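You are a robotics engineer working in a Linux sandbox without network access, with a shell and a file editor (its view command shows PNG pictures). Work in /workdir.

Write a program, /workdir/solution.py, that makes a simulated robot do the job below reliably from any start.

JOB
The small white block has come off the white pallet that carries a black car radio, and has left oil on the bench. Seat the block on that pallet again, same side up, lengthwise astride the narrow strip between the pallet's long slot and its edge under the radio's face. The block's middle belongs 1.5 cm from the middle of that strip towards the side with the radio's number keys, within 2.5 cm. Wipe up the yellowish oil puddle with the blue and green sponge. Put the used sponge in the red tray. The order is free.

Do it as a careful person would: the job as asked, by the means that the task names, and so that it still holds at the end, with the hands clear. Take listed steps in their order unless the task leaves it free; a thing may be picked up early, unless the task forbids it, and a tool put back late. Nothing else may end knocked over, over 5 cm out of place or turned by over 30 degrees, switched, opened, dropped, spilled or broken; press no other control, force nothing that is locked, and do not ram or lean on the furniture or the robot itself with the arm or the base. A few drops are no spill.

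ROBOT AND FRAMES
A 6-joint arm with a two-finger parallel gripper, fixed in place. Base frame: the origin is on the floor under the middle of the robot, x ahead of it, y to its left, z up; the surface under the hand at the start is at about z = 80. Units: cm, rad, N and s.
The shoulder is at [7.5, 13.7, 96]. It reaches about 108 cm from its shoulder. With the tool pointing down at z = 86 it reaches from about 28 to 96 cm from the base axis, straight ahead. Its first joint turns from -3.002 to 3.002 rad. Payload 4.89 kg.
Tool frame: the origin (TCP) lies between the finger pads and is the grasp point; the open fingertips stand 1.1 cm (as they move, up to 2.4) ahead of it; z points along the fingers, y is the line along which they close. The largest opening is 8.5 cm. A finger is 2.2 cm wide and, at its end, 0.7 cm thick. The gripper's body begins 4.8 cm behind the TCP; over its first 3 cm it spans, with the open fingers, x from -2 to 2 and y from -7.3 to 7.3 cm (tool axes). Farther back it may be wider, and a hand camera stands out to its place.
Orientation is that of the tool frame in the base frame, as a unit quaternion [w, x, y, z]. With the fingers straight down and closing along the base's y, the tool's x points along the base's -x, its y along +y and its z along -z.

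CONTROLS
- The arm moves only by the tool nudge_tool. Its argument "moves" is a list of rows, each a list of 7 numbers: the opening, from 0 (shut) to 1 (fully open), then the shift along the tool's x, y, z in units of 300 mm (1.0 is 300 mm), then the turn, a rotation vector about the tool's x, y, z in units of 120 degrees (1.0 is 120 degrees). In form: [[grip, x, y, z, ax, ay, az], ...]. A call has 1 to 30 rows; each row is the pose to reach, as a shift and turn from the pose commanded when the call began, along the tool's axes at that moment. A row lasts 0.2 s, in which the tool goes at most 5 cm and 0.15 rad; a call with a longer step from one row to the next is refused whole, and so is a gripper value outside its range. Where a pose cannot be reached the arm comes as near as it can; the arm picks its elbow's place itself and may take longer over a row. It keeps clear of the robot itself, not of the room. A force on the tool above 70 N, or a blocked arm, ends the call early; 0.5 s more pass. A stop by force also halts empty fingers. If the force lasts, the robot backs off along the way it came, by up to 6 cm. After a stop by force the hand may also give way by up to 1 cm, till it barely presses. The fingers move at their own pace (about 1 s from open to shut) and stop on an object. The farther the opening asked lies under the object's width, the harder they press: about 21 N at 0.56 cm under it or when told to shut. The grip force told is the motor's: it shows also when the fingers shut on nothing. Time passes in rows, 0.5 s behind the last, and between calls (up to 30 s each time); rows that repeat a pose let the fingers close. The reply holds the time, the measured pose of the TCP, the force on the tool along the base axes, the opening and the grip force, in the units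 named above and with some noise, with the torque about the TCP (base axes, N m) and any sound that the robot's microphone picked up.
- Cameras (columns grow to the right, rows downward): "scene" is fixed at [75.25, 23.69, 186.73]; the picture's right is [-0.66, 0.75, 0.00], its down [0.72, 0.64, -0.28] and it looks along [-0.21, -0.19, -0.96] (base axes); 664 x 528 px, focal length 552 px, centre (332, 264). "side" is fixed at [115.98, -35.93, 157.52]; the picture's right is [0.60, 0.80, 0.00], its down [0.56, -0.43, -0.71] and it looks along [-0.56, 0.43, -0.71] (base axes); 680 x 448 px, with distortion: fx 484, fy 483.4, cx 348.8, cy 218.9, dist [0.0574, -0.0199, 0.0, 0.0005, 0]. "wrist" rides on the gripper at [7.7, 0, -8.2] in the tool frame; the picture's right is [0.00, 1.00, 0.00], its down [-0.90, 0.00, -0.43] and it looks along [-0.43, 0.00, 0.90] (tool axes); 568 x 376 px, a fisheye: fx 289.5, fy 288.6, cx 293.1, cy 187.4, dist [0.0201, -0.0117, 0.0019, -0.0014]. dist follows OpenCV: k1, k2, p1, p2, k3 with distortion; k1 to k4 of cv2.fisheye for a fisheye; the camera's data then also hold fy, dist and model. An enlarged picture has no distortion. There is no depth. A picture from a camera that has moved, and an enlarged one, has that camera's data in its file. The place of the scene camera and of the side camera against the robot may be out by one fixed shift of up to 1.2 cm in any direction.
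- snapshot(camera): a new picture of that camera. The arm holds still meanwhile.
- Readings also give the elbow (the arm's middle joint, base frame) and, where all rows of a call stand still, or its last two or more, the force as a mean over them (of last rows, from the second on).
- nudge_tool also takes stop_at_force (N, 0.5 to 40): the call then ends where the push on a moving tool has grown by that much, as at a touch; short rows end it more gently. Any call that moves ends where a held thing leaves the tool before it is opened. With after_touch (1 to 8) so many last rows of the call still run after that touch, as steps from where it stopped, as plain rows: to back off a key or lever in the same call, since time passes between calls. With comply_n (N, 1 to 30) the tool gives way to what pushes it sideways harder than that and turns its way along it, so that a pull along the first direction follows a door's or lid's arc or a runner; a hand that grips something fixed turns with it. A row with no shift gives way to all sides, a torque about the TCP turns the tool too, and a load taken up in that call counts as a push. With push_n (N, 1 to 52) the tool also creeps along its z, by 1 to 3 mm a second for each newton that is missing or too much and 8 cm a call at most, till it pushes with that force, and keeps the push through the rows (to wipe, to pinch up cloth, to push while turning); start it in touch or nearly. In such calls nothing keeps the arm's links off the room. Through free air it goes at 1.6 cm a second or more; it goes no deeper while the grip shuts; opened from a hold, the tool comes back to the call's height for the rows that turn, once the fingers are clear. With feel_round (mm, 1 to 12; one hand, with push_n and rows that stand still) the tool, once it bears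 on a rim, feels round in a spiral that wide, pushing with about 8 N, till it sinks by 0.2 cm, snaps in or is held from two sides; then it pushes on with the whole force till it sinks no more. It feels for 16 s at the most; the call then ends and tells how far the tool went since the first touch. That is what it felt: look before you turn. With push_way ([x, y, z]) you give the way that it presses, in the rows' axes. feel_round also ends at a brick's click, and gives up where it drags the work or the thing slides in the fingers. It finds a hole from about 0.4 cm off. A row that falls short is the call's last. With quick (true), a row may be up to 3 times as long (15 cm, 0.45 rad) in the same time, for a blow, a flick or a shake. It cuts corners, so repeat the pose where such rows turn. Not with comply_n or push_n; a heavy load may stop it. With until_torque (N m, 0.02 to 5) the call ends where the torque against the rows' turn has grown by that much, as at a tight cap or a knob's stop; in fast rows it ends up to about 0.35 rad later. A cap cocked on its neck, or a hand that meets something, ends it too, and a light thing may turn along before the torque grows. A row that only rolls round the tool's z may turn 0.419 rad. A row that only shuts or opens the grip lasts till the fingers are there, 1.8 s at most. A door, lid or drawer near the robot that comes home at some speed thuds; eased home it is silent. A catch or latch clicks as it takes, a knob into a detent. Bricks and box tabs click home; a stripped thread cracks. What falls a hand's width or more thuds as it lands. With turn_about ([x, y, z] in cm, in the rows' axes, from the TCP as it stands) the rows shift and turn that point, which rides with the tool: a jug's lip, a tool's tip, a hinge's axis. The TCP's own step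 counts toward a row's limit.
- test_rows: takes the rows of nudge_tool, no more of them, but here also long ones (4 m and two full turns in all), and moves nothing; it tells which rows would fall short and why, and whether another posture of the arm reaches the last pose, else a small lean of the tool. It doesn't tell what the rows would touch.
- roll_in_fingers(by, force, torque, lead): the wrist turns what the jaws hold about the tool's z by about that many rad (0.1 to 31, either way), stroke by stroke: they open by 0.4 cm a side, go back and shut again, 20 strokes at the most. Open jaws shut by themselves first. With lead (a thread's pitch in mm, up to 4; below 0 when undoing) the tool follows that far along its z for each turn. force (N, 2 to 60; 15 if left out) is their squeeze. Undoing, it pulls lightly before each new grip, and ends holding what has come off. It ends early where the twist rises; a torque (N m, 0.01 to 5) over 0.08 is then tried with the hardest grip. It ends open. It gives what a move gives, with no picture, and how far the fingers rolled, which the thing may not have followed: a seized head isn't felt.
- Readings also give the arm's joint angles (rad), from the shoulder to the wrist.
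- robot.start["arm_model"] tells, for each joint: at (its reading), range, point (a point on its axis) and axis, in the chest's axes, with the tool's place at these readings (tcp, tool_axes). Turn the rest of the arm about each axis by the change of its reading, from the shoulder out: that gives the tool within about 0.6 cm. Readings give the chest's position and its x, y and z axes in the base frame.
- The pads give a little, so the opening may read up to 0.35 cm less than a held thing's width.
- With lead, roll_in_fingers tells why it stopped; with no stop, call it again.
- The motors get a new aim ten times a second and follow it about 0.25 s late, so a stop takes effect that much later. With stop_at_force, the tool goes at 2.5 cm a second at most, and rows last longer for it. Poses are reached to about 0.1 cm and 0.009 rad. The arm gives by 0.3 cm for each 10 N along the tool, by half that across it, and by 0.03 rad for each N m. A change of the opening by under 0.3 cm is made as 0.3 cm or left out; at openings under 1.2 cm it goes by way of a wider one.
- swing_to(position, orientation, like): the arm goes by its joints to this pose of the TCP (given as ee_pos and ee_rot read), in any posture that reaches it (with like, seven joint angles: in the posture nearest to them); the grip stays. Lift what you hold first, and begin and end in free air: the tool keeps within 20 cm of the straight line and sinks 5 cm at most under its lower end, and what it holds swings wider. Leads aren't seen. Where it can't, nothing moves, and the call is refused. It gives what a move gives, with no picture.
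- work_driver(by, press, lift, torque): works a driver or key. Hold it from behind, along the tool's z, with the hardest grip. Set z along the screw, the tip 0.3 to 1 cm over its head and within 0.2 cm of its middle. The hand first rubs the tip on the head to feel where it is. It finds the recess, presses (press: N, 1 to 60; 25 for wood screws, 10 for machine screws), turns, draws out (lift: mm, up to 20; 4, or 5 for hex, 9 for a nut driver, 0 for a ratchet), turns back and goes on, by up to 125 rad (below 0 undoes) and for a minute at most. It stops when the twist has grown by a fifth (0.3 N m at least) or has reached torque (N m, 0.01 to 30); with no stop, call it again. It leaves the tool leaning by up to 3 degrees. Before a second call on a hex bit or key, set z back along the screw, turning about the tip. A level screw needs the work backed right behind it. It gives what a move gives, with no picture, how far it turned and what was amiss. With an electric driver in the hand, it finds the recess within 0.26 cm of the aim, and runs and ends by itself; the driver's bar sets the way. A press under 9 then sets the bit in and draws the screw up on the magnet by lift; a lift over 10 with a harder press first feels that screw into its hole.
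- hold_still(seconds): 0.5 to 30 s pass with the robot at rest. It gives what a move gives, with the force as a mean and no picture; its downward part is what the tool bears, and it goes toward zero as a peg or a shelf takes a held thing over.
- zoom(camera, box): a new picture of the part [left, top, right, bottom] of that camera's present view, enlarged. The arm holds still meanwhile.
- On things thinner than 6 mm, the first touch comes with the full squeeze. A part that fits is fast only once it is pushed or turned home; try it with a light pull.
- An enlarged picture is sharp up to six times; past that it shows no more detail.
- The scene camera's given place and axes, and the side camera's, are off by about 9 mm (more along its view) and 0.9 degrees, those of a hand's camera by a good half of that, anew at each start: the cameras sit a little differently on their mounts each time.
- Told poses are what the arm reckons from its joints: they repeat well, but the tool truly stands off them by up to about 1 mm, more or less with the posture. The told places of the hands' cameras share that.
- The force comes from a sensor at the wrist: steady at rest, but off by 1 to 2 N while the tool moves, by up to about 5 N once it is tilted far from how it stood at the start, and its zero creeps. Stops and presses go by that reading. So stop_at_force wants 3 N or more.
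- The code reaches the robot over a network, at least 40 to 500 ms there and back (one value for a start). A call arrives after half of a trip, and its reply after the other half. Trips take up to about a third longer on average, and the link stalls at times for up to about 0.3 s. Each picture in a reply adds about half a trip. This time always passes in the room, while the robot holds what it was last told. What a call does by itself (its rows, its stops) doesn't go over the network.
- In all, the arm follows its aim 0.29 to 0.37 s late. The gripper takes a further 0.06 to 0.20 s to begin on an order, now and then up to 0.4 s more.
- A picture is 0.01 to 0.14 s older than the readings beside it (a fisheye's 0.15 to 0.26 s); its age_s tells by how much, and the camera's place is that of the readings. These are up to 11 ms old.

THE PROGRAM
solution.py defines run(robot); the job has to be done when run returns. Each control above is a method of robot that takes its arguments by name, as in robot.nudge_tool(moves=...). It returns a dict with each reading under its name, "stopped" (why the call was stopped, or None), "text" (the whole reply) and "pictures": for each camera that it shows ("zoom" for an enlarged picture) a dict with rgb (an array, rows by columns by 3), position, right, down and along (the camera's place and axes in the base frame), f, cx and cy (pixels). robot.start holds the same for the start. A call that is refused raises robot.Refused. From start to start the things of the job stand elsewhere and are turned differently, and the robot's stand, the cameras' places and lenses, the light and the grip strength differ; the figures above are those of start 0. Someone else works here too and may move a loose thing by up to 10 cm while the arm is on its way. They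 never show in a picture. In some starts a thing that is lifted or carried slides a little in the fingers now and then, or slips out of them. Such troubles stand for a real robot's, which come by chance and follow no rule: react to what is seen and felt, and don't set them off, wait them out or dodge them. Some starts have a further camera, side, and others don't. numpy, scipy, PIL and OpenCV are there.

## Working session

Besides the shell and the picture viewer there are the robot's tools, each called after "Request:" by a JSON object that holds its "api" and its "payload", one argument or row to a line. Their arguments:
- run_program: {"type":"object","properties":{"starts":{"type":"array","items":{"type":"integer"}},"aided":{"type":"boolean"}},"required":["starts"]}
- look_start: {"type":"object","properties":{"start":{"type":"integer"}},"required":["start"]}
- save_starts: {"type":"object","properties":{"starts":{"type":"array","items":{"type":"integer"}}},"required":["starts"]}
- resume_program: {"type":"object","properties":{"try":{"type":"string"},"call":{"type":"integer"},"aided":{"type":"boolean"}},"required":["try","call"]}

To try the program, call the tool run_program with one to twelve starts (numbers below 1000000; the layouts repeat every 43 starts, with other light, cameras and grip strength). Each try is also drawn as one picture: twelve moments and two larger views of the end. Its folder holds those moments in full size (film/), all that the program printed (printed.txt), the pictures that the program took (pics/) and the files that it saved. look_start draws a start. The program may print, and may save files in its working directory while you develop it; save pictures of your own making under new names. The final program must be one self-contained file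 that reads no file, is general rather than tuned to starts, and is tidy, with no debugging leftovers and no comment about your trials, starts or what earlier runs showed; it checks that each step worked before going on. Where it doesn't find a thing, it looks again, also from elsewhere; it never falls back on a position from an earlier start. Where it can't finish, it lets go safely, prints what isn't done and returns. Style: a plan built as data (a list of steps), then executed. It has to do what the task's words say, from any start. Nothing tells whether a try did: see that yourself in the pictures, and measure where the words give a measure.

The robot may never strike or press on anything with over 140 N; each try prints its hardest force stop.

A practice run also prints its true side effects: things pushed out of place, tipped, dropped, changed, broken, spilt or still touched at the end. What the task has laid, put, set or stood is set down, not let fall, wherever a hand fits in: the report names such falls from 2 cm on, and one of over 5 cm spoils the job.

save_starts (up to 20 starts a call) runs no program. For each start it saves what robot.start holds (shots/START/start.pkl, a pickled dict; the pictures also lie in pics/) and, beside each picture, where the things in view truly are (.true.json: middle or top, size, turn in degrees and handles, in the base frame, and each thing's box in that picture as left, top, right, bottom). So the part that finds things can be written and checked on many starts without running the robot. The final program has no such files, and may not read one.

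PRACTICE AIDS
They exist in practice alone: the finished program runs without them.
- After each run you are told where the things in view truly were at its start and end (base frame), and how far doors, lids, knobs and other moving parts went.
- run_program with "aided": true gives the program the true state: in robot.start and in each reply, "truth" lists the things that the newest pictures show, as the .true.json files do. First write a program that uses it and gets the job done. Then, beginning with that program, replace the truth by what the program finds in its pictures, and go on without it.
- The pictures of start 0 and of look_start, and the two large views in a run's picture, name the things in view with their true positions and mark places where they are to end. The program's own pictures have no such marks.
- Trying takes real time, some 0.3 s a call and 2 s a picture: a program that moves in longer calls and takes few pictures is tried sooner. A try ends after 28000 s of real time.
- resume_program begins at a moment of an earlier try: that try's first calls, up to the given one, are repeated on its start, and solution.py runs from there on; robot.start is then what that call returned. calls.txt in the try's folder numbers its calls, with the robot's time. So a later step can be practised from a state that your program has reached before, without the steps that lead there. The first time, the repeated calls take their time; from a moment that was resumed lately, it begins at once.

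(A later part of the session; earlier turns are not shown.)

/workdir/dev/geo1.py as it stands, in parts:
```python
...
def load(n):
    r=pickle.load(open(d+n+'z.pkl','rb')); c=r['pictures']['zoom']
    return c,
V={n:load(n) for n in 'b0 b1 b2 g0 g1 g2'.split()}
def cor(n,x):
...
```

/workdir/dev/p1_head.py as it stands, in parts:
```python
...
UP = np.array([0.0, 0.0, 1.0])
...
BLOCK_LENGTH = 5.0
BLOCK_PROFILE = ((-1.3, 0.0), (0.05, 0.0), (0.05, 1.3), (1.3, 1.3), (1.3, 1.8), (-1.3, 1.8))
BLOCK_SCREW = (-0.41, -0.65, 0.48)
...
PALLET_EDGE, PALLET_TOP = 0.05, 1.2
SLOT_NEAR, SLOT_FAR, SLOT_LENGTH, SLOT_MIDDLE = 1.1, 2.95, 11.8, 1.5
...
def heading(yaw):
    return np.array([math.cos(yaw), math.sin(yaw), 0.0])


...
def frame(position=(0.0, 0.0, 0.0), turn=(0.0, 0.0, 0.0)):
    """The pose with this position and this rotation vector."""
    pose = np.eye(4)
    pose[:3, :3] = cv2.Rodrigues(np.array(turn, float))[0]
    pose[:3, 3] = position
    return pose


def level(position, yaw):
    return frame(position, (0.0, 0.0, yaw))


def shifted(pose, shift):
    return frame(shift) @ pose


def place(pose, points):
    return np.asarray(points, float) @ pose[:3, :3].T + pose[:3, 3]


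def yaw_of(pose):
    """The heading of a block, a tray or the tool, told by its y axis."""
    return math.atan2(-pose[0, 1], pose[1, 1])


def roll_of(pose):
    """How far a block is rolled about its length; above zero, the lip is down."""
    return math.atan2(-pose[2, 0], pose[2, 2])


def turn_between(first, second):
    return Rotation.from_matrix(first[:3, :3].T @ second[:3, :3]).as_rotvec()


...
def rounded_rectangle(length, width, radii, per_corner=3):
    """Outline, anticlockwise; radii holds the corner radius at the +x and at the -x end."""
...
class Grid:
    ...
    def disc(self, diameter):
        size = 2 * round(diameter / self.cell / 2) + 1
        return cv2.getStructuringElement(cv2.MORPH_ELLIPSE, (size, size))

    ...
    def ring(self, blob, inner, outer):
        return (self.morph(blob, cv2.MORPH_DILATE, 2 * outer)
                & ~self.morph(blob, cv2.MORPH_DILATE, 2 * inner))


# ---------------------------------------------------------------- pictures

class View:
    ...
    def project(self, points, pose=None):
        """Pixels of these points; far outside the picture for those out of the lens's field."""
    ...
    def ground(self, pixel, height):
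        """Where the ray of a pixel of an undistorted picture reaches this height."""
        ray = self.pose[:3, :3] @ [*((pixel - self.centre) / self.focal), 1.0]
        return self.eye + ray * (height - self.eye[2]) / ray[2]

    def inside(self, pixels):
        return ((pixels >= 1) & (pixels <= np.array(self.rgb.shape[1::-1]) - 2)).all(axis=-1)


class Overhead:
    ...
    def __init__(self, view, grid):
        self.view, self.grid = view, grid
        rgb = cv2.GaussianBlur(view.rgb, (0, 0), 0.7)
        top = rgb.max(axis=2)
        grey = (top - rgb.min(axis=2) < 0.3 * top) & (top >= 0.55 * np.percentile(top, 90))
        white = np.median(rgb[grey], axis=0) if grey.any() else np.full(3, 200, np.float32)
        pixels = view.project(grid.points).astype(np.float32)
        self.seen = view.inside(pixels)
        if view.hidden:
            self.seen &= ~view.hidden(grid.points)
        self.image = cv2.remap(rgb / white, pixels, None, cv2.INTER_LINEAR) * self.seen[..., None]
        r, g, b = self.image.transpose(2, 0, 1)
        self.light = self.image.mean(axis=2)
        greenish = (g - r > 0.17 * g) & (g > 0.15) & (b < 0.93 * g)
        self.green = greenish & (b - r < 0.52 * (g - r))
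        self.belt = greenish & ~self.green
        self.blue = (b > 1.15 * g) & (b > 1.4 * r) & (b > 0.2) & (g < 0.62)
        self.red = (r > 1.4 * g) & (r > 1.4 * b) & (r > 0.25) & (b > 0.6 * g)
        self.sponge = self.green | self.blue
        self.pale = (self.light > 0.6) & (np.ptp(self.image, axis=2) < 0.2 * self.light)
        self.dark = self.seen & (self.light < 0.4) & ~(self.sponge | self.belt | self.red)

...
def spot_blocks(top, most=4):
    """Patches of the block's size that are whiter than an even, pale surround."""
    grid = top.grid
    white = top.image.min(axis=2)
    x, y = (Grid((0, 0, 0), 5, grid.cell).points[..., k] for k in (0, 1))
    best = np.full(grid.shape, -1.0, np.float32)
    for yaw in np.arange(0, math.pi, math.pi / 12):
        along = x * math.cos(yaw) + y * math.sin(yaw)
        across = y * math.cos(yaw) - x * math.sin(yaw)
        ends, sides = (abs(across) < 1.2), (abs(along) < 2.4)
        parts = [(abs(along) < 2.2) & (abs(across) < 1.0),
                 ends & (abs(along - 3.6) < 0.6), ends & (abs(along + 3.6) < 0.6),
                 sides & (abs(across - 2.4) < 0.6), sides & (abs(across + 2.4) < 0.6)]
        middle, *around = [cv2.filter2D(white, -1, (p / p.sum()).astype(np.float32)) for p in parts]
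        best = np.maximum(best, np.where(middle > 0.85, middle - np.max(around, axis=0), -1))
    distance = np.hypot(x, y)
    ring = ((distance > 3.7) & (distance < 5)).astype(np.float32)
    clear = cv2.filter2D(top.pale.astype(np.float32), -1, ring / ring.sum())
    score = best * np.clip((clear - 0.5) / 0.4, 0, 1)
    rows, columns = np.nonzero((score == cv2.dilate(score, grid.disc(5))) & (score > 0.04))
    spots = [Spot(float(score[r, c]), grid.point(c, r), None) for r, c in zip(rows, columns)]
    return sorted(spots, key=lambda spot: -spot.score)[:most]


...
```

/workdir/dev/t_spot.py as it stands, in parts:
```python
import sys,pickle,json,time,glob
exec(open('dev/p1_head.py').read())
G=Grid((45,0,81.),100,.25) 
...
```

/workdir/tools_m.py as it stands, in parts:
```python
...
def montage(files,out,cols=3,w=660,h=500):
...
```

View /workdir/tmp/a.png

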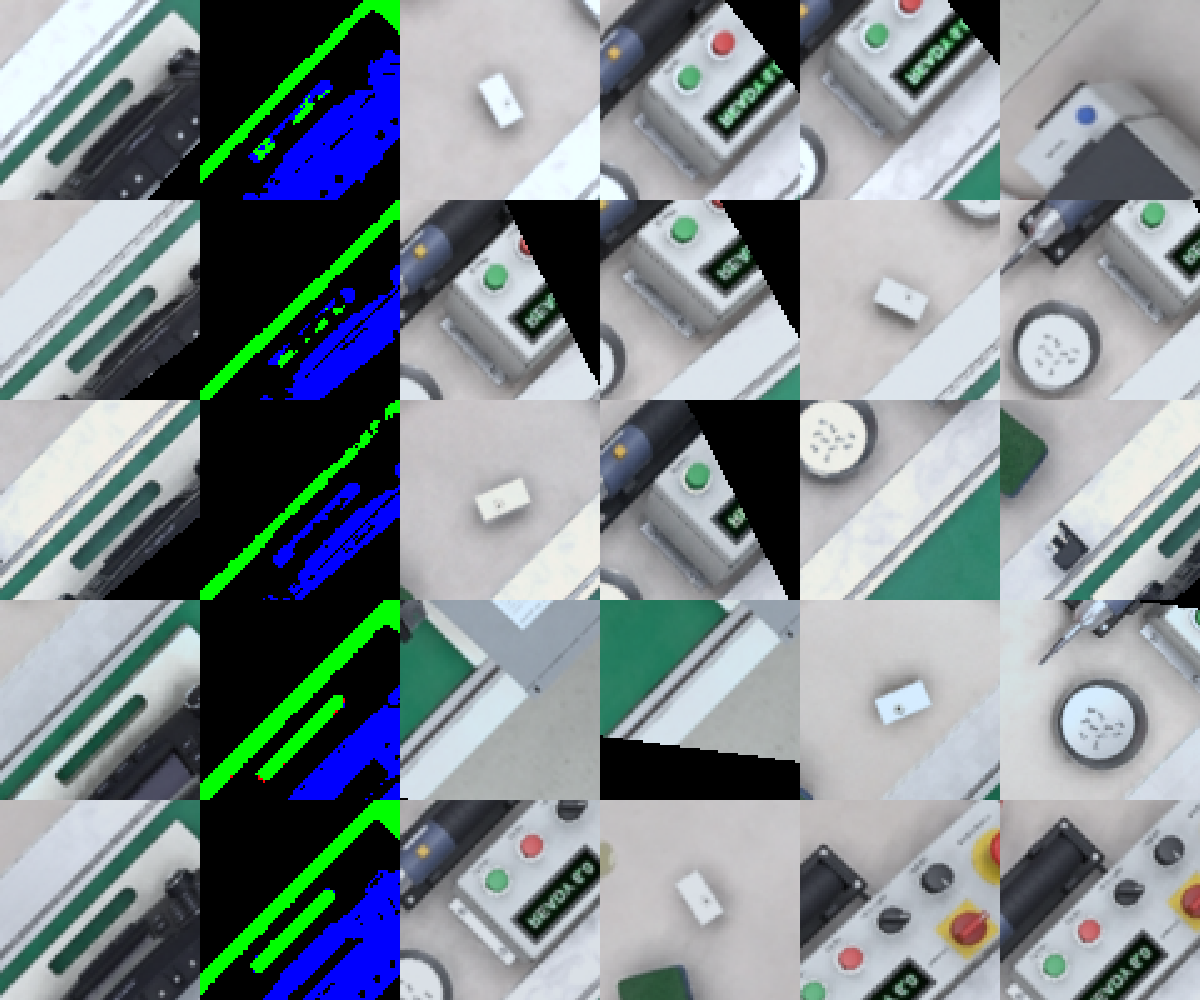

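```bash
cd /workdir; python3 - <<'E'
s=open('dev/p1_head.py').read()
s=s.replace("greenish = (g - r > 0.17 * g) & (g > 0.15) & (b < 0.93 * g)","greenish = (g - r > 0.16 * g) & (g > 0.15) & (b < 1.04 * g)")
s=s.replace("""    clear = cv2.filter2D(top.pale.astype(np.float32), -1, ring / ring.sum())
    score = best * np.clip((clear - 0.5) / 0.4, 0, 1)
    rows, columns = np.nonzero((score == cv2.dilate(score, grid.disc(5))) & (score > 0.04))
""","""    mean, square = (cv2.filter2D(white ** k, -1, ring / ring.sum()) for k in (1, 2))
    score = best / (1 + np.maximum(square - mean ** 2, 0) / 0.08 ** 2)
    rows, columns = np.nonzero((score == cv2.dilate(score, grid.disc(5))) & (score > 0.02))
""")
open('dev/p1_head.py','w').write(s)
E
python3 dev/t_spot.py | awk -F'|' '{split($1,a," "); print a[1],a[2],$3,$4}' | paste - - | cut -c1-150
```

```text
0 sc seat 0.83/2 y-1 blk 0.21/2 0.03/88	0 si seat 0.82/0 y0 blk 0.16/1 0.06/132
1 sc seat 0.75/1 y1 blk 0.09/1 0.03/16	1 si seat  blk 0.13/1 0.06/137
2 sc seat 0.64/1 y-0 blk 0.15/0 0.03/15	2 si seat 0.14/2 y1 blk 0.06/1 0.05/88
3 sc seat 0.86/1 y0 blk 0.14/2 0.05/38	3 si seat 0.77/2 y0 blk 0.13/0 0.05/110
4 sc seat 0.77/2 y0 blk 0.10/1 0.03/19	4 si seat 0.68/2 y0 blk 0.03/1 0.03/18
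5 sc seat 0.82/0 y1 blk 0.19/1 0.03/23	5 si seat 0.73/4 y-1 blk 0.19/78 0.09/2
6 sc seat 0.84/0 y0 blk 0.21/0 0.03/29	6 si seat 0.64/1 y-2 blk 0.05/1 0.05/169
7 sc seat 0.79/2 y-1 blk 0.22/2 0.04/30	7 si seat 0.42/1 y0 blk 0.13/1 0.05/65
8 sc seat 0.63/1 y-0 blk 0.12/1 0.05/30	8 si seat 0.77/1 y-0 blk 0.12/0 0.03/35
9 sc seat 0.85/0 y-1 blk 0.26/1 0.03/24	9 si seat 0.41/0 y-0 blk 0.16/1 0.05/154
10 sc seat 0.68/2 y-1 blk 0.13/2 0.03/26	10 si seat 0.84/1 y1 blk 0.12/60 0.10/0
11 sc seat 0.83/0 y0 blk 0.19/93 0.13/1	11 si seat 0.39/1 y0 blk 0.14/1 0.06/126
12 sc seat 0.84/2 y1 blk 0.13/2 0.07/30	12 si seat 0.71/3 y-0 blk 0.12/2 0.04/111
13 sc seat 0.87/1 y-0 blk 0.17/2 0.03/25	13 si seat  blk 0.07/2 0.05/93
14 sc seat 0.89/2 y-1 blk 0.15/2 0.03/34	14 si seat 0.78/3 y-1 blk 0.08/1 0.08/136
15 sc seat 0.81/3 y-1 blk 0.20/3 0.06/92	15 si seat 0.32/1 y-1 blk 0.11/0 0.02/37
16 sc seat 0.69/1 y0 blk 0.16/1 0.09/32	16 si seat 0.71/0 y-0 blk 0.05/1 0.05/127
17 sc seat 0.77/1 y1 blk 0.24/1 0.05/48	17 si seat  blk 0.11/1 0.07/78
18 sc seat 0.70/2 y0 blk 0.24/1 0.05/31	18 si seat 0.69/1 y-1 blk 0.08/74 0.07/1
19 sc seat 0.79/2 y-0 blk 0.24/2 0.03/25	19 si seat 0.51/1 y-3 blk 0.14/1 0.05/124
43 sc seat 0.92/1 y0 blk 0.13/1 0.03/106	43 si seat 0.22/2 y0 blk 0.09/98 0.09/2
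44 sc seat 0.82/1 y1 blk 0.20/1 0.04/48	44 si seat  blk 0.13/1 0.05/127
45 sc seat 0.83/2 y0 blk 0.20/2 0.03/20	45 si seat 0.71/3 y0 blk 0.06/4 0.05/31
46 sc seat 0.74/1 y-0 blk 0.23/1 0.07/83	46 si seat  blk 0.10/3 0.04/67
47 sc seat 0.76/2 y1 blk 0.12/2 0.03/21	47 si seat 0.70/1 y0 blk 0.05/127 0.03/109
48 sc seat 0.72/0 y-0 blk 0.21/1 0.06/53	48 si seat  blk 0.15/1 0.03/32
49 sc seat 0.86/1 y1 blk 0.16/1 0.12/46	49 si seat  blk 0.18/1 0.05/126
50 sc seat 0.64/2 y-0 blk 0.18/2 0.03/23	50 si seat 0.73/2 y-0 blk 0.08/1 0.07/139
51 sc seat 0.70/1 y0 blk 0.22/1 0.03/19	51 si seat 0.73/2 y1 blk 0.06/187 0.03/177
52 sc seat 0.84/1 y1 blk 0.26/1 0.03/56	52 si seat  blk 0.15/2 0.05/137
53 sc seat 0.89/2 y1 blk 0.23/2 0.03/35	53 si seat 0.30/1 y0 blk 0.10/32 0.06/27
54 sc seat 0.72/1 y-0 blk 0.19/1 0.06/46	54 si seat 0.21/0 y-1 blk 0.10/1 0.05/64
55 sc seat 0.83/0 y1 blk 0.16/1 0.03/21	55 si seat 0.18/1 y2 blk 0.05/23 0.05/112
56 sc seat 0.84/1 y0 blk 0.20/1 0.03/88	56 si seat 0.78/2 y0 blk 0.12/1 0.03/143
57 sc seat 0.83/3 y0 blk 0.20/2 0.04/92	57 si seat 0.76/2 y0 blk 0.18/1 0.07/135
58 sc seat 0.69/2 y0 blk 0.17/2 0.03/72	58 si seat 0.86/1 y-0 blk 0.11/1 0.03/20
59 sc seat 0.81/1 y0 blk 0.26/1 0.07/48	59 si seat  blk 0.12/2 0.04/67
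60 sc seat 0.78/1 y2 blk 0.25/1 0.06/50	60 si seat 0.30/1 y0 blk 0.07/0 0.05/22
61 sc seat 0.81/1 y0 blk 0.23/1 0.06/54	61 si seat 0.65/1 y-1 blk 0.14/0 0.06/159
62 sc seat 0.84/2 y-0 blk 0.25/2 0.03/32	62 si seat 0.51/1 y-1 blk 0.18/1 0.03/89
1.442049264907837   	
```

```bash
cd /workdir; cat > dev/p2_edges.py <<'E'

# ---------------------------------------------------------------- measuring things by their edges

class Shape:
    """Points along a thing's edges. Where lit is set, the brighter side is left of each edge."""

    def __init__(self, lines, solids=(), lit=False, spacing=0.3):
        points, tangents, lengths = [], [], []
        for line in lines:
            for start, end in zip(np.array(line[:-1], float), np.array(line[1:], float)):
                length = np.linalg.norm(end - start)
                count = math.ceil(length / spacing - 1e-6)
                points += [start + (end - start) * (k + 0.5) / count for k in range(count)]
                tangents += [(end - start) / max(length, 1e-9)] * count
                lengths += [length / max(count, 1)] * count
        self.points, self.tangents, self.lengths = np.array(points), np.array(tangents), np.array(lengths)
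        self.solids, self.lit = np.array(solids), lit
        self.middle = (self.points.min(axis=0) + self.points.max(axis=0)) / 2

    def drawn(self, pose, view):
        """The edge points that a view can see: indices, pixels and normals in the picture."""
        eye = place(np.linalg.inv(pose), view.eye)
        clear = np.ones(len(self.points), bool)
        for low, high in self.solids:
            limits = (np.array([low + 0.03, high - 0.03])[:, None] - self.points) / (eye - self.points + 1e-9)
            clear &= np.maximum(limits.min(axis=0).max(axis=1), 0) > limits.max(axis=0).min(axis=1)
        index = np.nonzero(clear)[0]
        pixels = view.project(place(pose, self.points[index]))
        along = view.project(place(pose, self.points[index] + 0.01 * self.tangents[index])) - pixels
        along /= np.linalg.norm(along, axis=1, keepdims=True) + 1e-9
        return index, pixels, np.column_stack([along[:, 1], -along[:, 0]])


def block_shape():
    half = BLOCK_LENGTH / 2
    ends = [[(x, y, z) for x, z in BLOCK_PROFILE + BLOCK_PROFILE[:1]] for y in (-half, half)]
    sides = [[(x, -half, z), (x, half, z)] for x, z in BLOCK_PROFILE]
    (back, foot), (inner, _), _, (tip, under), (_, top), _ = BLOCK_PROFILE
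    x, y, radius = BLOCK_SCREW
    screw = [(x, y, top) + radius * heading(a) for a in np.linspace(0, math.tau, 17)]
    solids = [((back, -half, foot), (inner, half, top)), ((back, -half, under), (tip, half, top))]
    return Shape(ends + sides + [screw], solids)


def pallet_shape():
    width = SLOT_FAR - SLOT_NEAR
    outline = rounded_rectangle(SLOT_LENGTH, width, (0.4, width / 2), 6)
    slot = [(SLOT_NEAR + width / 2 + b, SLOT_MIDDLE + a, PALLET_TOP) for a, b in outline]
    edge = [(PALLET_EDGE, SLOT_MIDDLE + 7, PALLET_TOP), (PALLET_EDGE, SLOT_MIDDLE - 7, PALLET_TOP)]
    return Shape([slot + slot[:1], edge], lit=True)


BLOCK, PALLET = block_shape(), pallet_shape()
BLOCK_CORNERS = np.array([(x, y, z) for x, z in BLOCK_PROFILE for y in (-BLOCK_LENGTH / 2, 0, BLOCK_LENGTH / 2)])
RESTING_ROLLS = (0.0, math.pi / 4, -math.pi / 2, math.pi)


def resting_block(position, yaw, roll):
    """The block with its middle over a point of a surface, lying on it with this roll."""
    pose = frame(turn=(0, 0, yaw)) @ frame(turn=(0, roll, 0))
    middle = place(pose, BLOCK.middle)
    return shifted(pose, np.asarray(position) - (*middle[:2], place(pose, BLOCK_CORNERS)[:, 2].min()))


class CloseUp(View):
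    """An enlarged picture of a point, with the steps in its brightness."""

    STEP = 0.012
    DIRECTIONS = 16

    def __init__(self, picture, mount, target):
        super().__init__(picture, mount)
        self.scale = self.focal[0] / ((target - self.eye) @ self.pose[:3, 2])
        light = np.log(self.rgb.mean(axis=2) + 15)
        fine = max(self.scale / 30, 1.3)
        band = cv2.GaussianBlur(light, (0, 0), fine) - cv2.GaussianBlur(light, (0, 0), 3.5 * fine)
        self.slopes = np.array(np.gradient(band)[::-1]) * fine

    def steps(self, pixels, normals, lit):
        """How clearly (0 to 1) and how steeply the brightness steps along these normals."""
        slope = np.stack([map_coordinates(s, (pixels[..., 1], pixels[..., 0]), order=1) for s in self.slopes], -1)
        rise = (slope * normals).sum(axis=-1)
        rise = rise if lit else abs(rise)
        return np.clip(rise / self.STEP, 0, 1) * (rise > 0.88 * np.linalg.norm(slope, axis=-1)), rise

    def scan(self, shape, poses, radius):
        """Slides each pose over the picture; gives (score, pose) at its best place, best first."""
        cell = max(round(self.scale / 9), 1)
        reach = round(radius * self.scale / cell)
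        strength = np.linalg.norm(self.slopes, axis=0)
        maps = []
        for angle in np.arange(self.DIRECTIONS) * math.tau / self.DIRECTIONS:
            rise = self.slopes[0] * math.cos(angle) + self.slopes[1] * math.sin(angle)
            rise = rise if shape.lit else abs(rise)
            edge = (np.clip(rise / self.STEP / 1.5, 0, 1) * (rise > 0.92 * strength)).astype(np.float32)
            edge = cv2.dilate(cv2.blur(edge, (3, 3)), np.ones((cell + 2, cell + 2)))[::cell, ::cell]
            maps.append(np.pad(edge - 0.5, 2 * reach + 1))
        results = []
        for pose in poses:
            index, pixels, normals = shape.drawn(pose, self)
            corners = np.round(pixels / cell).astype(int) + reach + 1
            bins = np.round(np.arctan2(normals[:, 1], normals[:, 0]) / math.tau * self.DIRECTIONS).astype(int)
            total = np.zeros((2 * reach + 1,) * 2, np.float32)
            for (u, v), k, length in zip(corners, bins % self.DIRECTIONS, shape.lengths[index]):
                window = maps[k][max(v, 0):v + len(total), max(u, 0):u + len(total)]
                if window.shape == total.shape:
                    total += length * window
            shift = (np.array(np.unravel_index(total.argmax(), total.shape)[::-1]) - reach) * cell
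            middle = place(pose, shape.middle)
            moved = self.ground(self.project(middle) + shift, middle[2])
            results.append((total.max(), shifted(pose, moved - middle)))
        return sorted(results, key=lambda result: -result[0])

    def match(self, shape, pose, reach):
        """Pairs edge points of the shape with the picture's edges that lie within reach."""
        index, pixels, normals = shape.drawn(pose, self)
        offsets = np.linspace(-1, 1, 41) * reach * self.scale
        clarity, rise = self.steps(pixels[:, None] + offsets[:, None] * normals[:, None], normals[:, None], shape.lit)
        peak = np.zeros(rise.shape, bool)
        peak[:, 1:-1] = (rise[:, 1:-1] >= rise[:, :-2]) & (rise[:, 1:-1] > rise[:, 2:])
        merit = peak * clarity * np.sqrt(np.clip(rise, 0, 6 * self.STEP)) * np.exp(-np.linspace(-1, 1, 41) ** 2)
        best = merit.argmax(axis=1)
        weight = (clarity * peak)[np.arange(len(best)), best] * shape.lengths[index]
        return Match(self, shape.points[index], pixels + offsets[best, None] * normals, normals, weight,
                     (shape.lengths[index] * self.inside(pixels)).sum())


Match = namedtuple("Match", "view points pixels normals weights length")
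Measure = namedtuple("Measure", "pose score share")

# How far a pose may give while it is fitted: shifts along and turns about the base's axes.
LEVEL = (5.0, 5.0, 0.1, 0.003, 0.003, 1.0)
FREE = (5.0, 5.0, 1.0, 0.3, 0.3, 1.0)
MOUNT_GIVE = (0.5, 0.5, 0.5, 0.01, 0.01, 0.01)


def nudged(pose, middle, change):
    """A pose shifted along the base's axes and turned about a point of its own."""
    pivot = place(pose, middle)
    return frame(pivot + change[:3], change[3:6]) @ shifted(pose, -pivot)


def misfits(match, pose, camera=None):
    """Distances of matched points from their edges, weighted, in units of the usual error."""
    pixels = match.view.project(place(pose, match.points), camera)
    miss = ((pixels - match.pixels) * match.normals).sum(axis=1) / match.view.scale / 0.03
    return miss / np.sqrt(1 + abs(miss) / 2) * np.sqrt(match.weights)


def measure(shape, guess, views, give):
    """Draws a pose onto the edges in the views and tells how much of them it explains."""
    change = np.zeros(6)
    for reach in (0.35, 0.25, 0.15, 0.1):
        matches = [view.match(shape, nudged(guess, shape.middle, change), reach) for view in views]

        def residuals(x):
            pose = nudged(guess, shape.middle, x)
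            return np.concatenate([misfits(m, pose) for m in matches] + [x / give])

        change = least_squares(residuals, change, x_scale=(1, 1, 1, 0.3, 0.3, 0.3), max_nfev=8).x
    pose = nudged(guess, shape.middle, change)
    matches = [view.match(shape, pose, 0.08) for view in views]
    found, length = sum(m.weights.sum() for m in matches), sum(m.length for m in matches)
    return Measure(pose, (found - 0.5 * length) / len(views), found / max(length, 10 * len(views)))


def recognise(shape, poses, view, radius, give, keep=8):
    """The best fits, in a view, of a shape that stands within radius of one of these poses."""
    scanned = view.scan(shape, poses, radius)
    scanned = view.scan(shape, [pose for _, pose in scanned[:5 * keep]], 0.6)
    fits = [measure(shape, pose, [view], give) for _, pose in scanned[:keep]]
    return sorted(fits, key=lambda fit: -fit.score)


def solve_mount(shape, matches, guess):
    """The correction of the wrist camera's mount under which all views show one level pose."""
    def residuals(x):
        pose, mount = nudged(guess, shape.middle, x), frame(x[6:9], x[9:])
        return np.concatenate([misfits(m, pose, m.view.told @ mount) for m in matches] + [x / (LEVEL + MOUNT_GIVE)])

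    result = least_squares(residuals, np.zeros(12), x_scale=(1, 1, 1, 0.1, 0.1, 0.1) * 2)
    error = math.sqrt(2 * result.cost / sum(m.weights.sum() for m in matches))
    return frame(result.x[6:9], result.x[9:]), nudged(guess, shape.middle, result.x), error

E
cat > dev/t_edge.py <<'E'
import sys,pickle,json,time,glob
exec(open('dev/p1_head.py').read()); exec(open('dev/p2_edges.py').read())
def draw(v,shape,pose,txt=''):
    im=np.ascontiguousarray(v.rgb[...,::-1].astype('u1')); m=v.match(shape,pose,.08); i,px,n=shape.drawn(pose,v)
    for p,w in zip(px,m.weights/shape.lengths[i]): cv2.circle(im,tuple(np.round(p).astype(int)),2,(0,255,0) if w>.5 else (0,0,255),-1)
    cv2.putText(im,txt,(5,25),0,.8,(255,0,0),2); return im
def desc(p): return '%s yaw %.1f roll %.1f pitch %.1f'%(np.round(place(p,BLOCK.middle),2),math.degrees(yaw_of(p)),math.degrees(roll_of(p)),math.degrees(p[2,1]))
if __name__=='__main__':
    from tools_m import montage
    ims=[]; mount=np.eye(4); M=[]
    for n in 'g0 g1 g2'.split():
        c=pickle.load(open(f'runs/002_start0/{n}z.pkl','rb'))['pictures']['zoom']; g=np.array([91.5,16,80]); v=CloseUp(c,mount,g); t=time.time()
        f=recognise(PALLET,[level(g,math.pi/4+a) for a in np.arange(-.08,.09,.02)],v,3,FREE,3)
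        print(n,[(round(q.score,1),round(q.share,2)) for q in f],np.round(f[0].pose[:3,3],2),time.time()-t); ims.append(draw(v,PALLET,f[0].pose,n)); M.append(v.match(PALLET,f[0].pose,.1))
    mount,seat,e=solve_mount(PALLET,M,level([90.7,16.8,80],math.pi/4)); print(np.round(mount[:3,3],2),turn_between(np.eye(4),mount),seat[:3,3],yaw_of(seat),e)
    for r,n,g in [(2,'b0',(84.9,.9)),(2,'b1',(84.9,.9)),(2,'b2',(84.9,.9)),(3,'h2',(75.7,2.4)),(3,'h1',(84.9,.9)),(3,'h4',(75.5,2.6)),(3,'h10',(91.2,17.3)),(4,'h2',(76.4,4.3)),(4,'h10',(90.8,16.9))]:
        c=pickle.load(open(f'runs/00{r}_start0/{n}z.pkl','rb'))['pictures']['zoom']; g=np.array([g[0]+1,g[1]-1,80]); v=CloseUp(c,mount,g+UP); t=time.time()
        f=recognise(BLOCK,[resting_block(g,a,ro) for ro in RESTING_ROLLS for a in np.arange(0,math.tau,.1)],v,4,FREE)
        print(n,[(round(q.score,1),round(q.share,2),round(math.degrees(roll_of(q.pose)))) for q in f[:8]],'\n   ',desc(f[0].pose),round(time.time()-t,1)); ims.append(draw(v,BLOCK,f[0].pose,n))
    montage(ims,'tmp/a.png',4,400,400)
E
PYTHONPATH=. python3 dev/t_edge.py 2>&1 | sed 's/np.float[36][24]//g'
```

```text
Traceback (most recent call last):
  File "/workdir/dev/t_edge.py", line 2, in <module>
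    exec(open('dev/p1_head.py').read()); exec(open('dev/p2_edges.py').read())
    ~~~~^^^^^^^^^^^^^^^^^^^^^^^^^^^^^^^
  File "<string>", line 10, in <module>
ModuleNotFoundError: No module named 'cv2'
```

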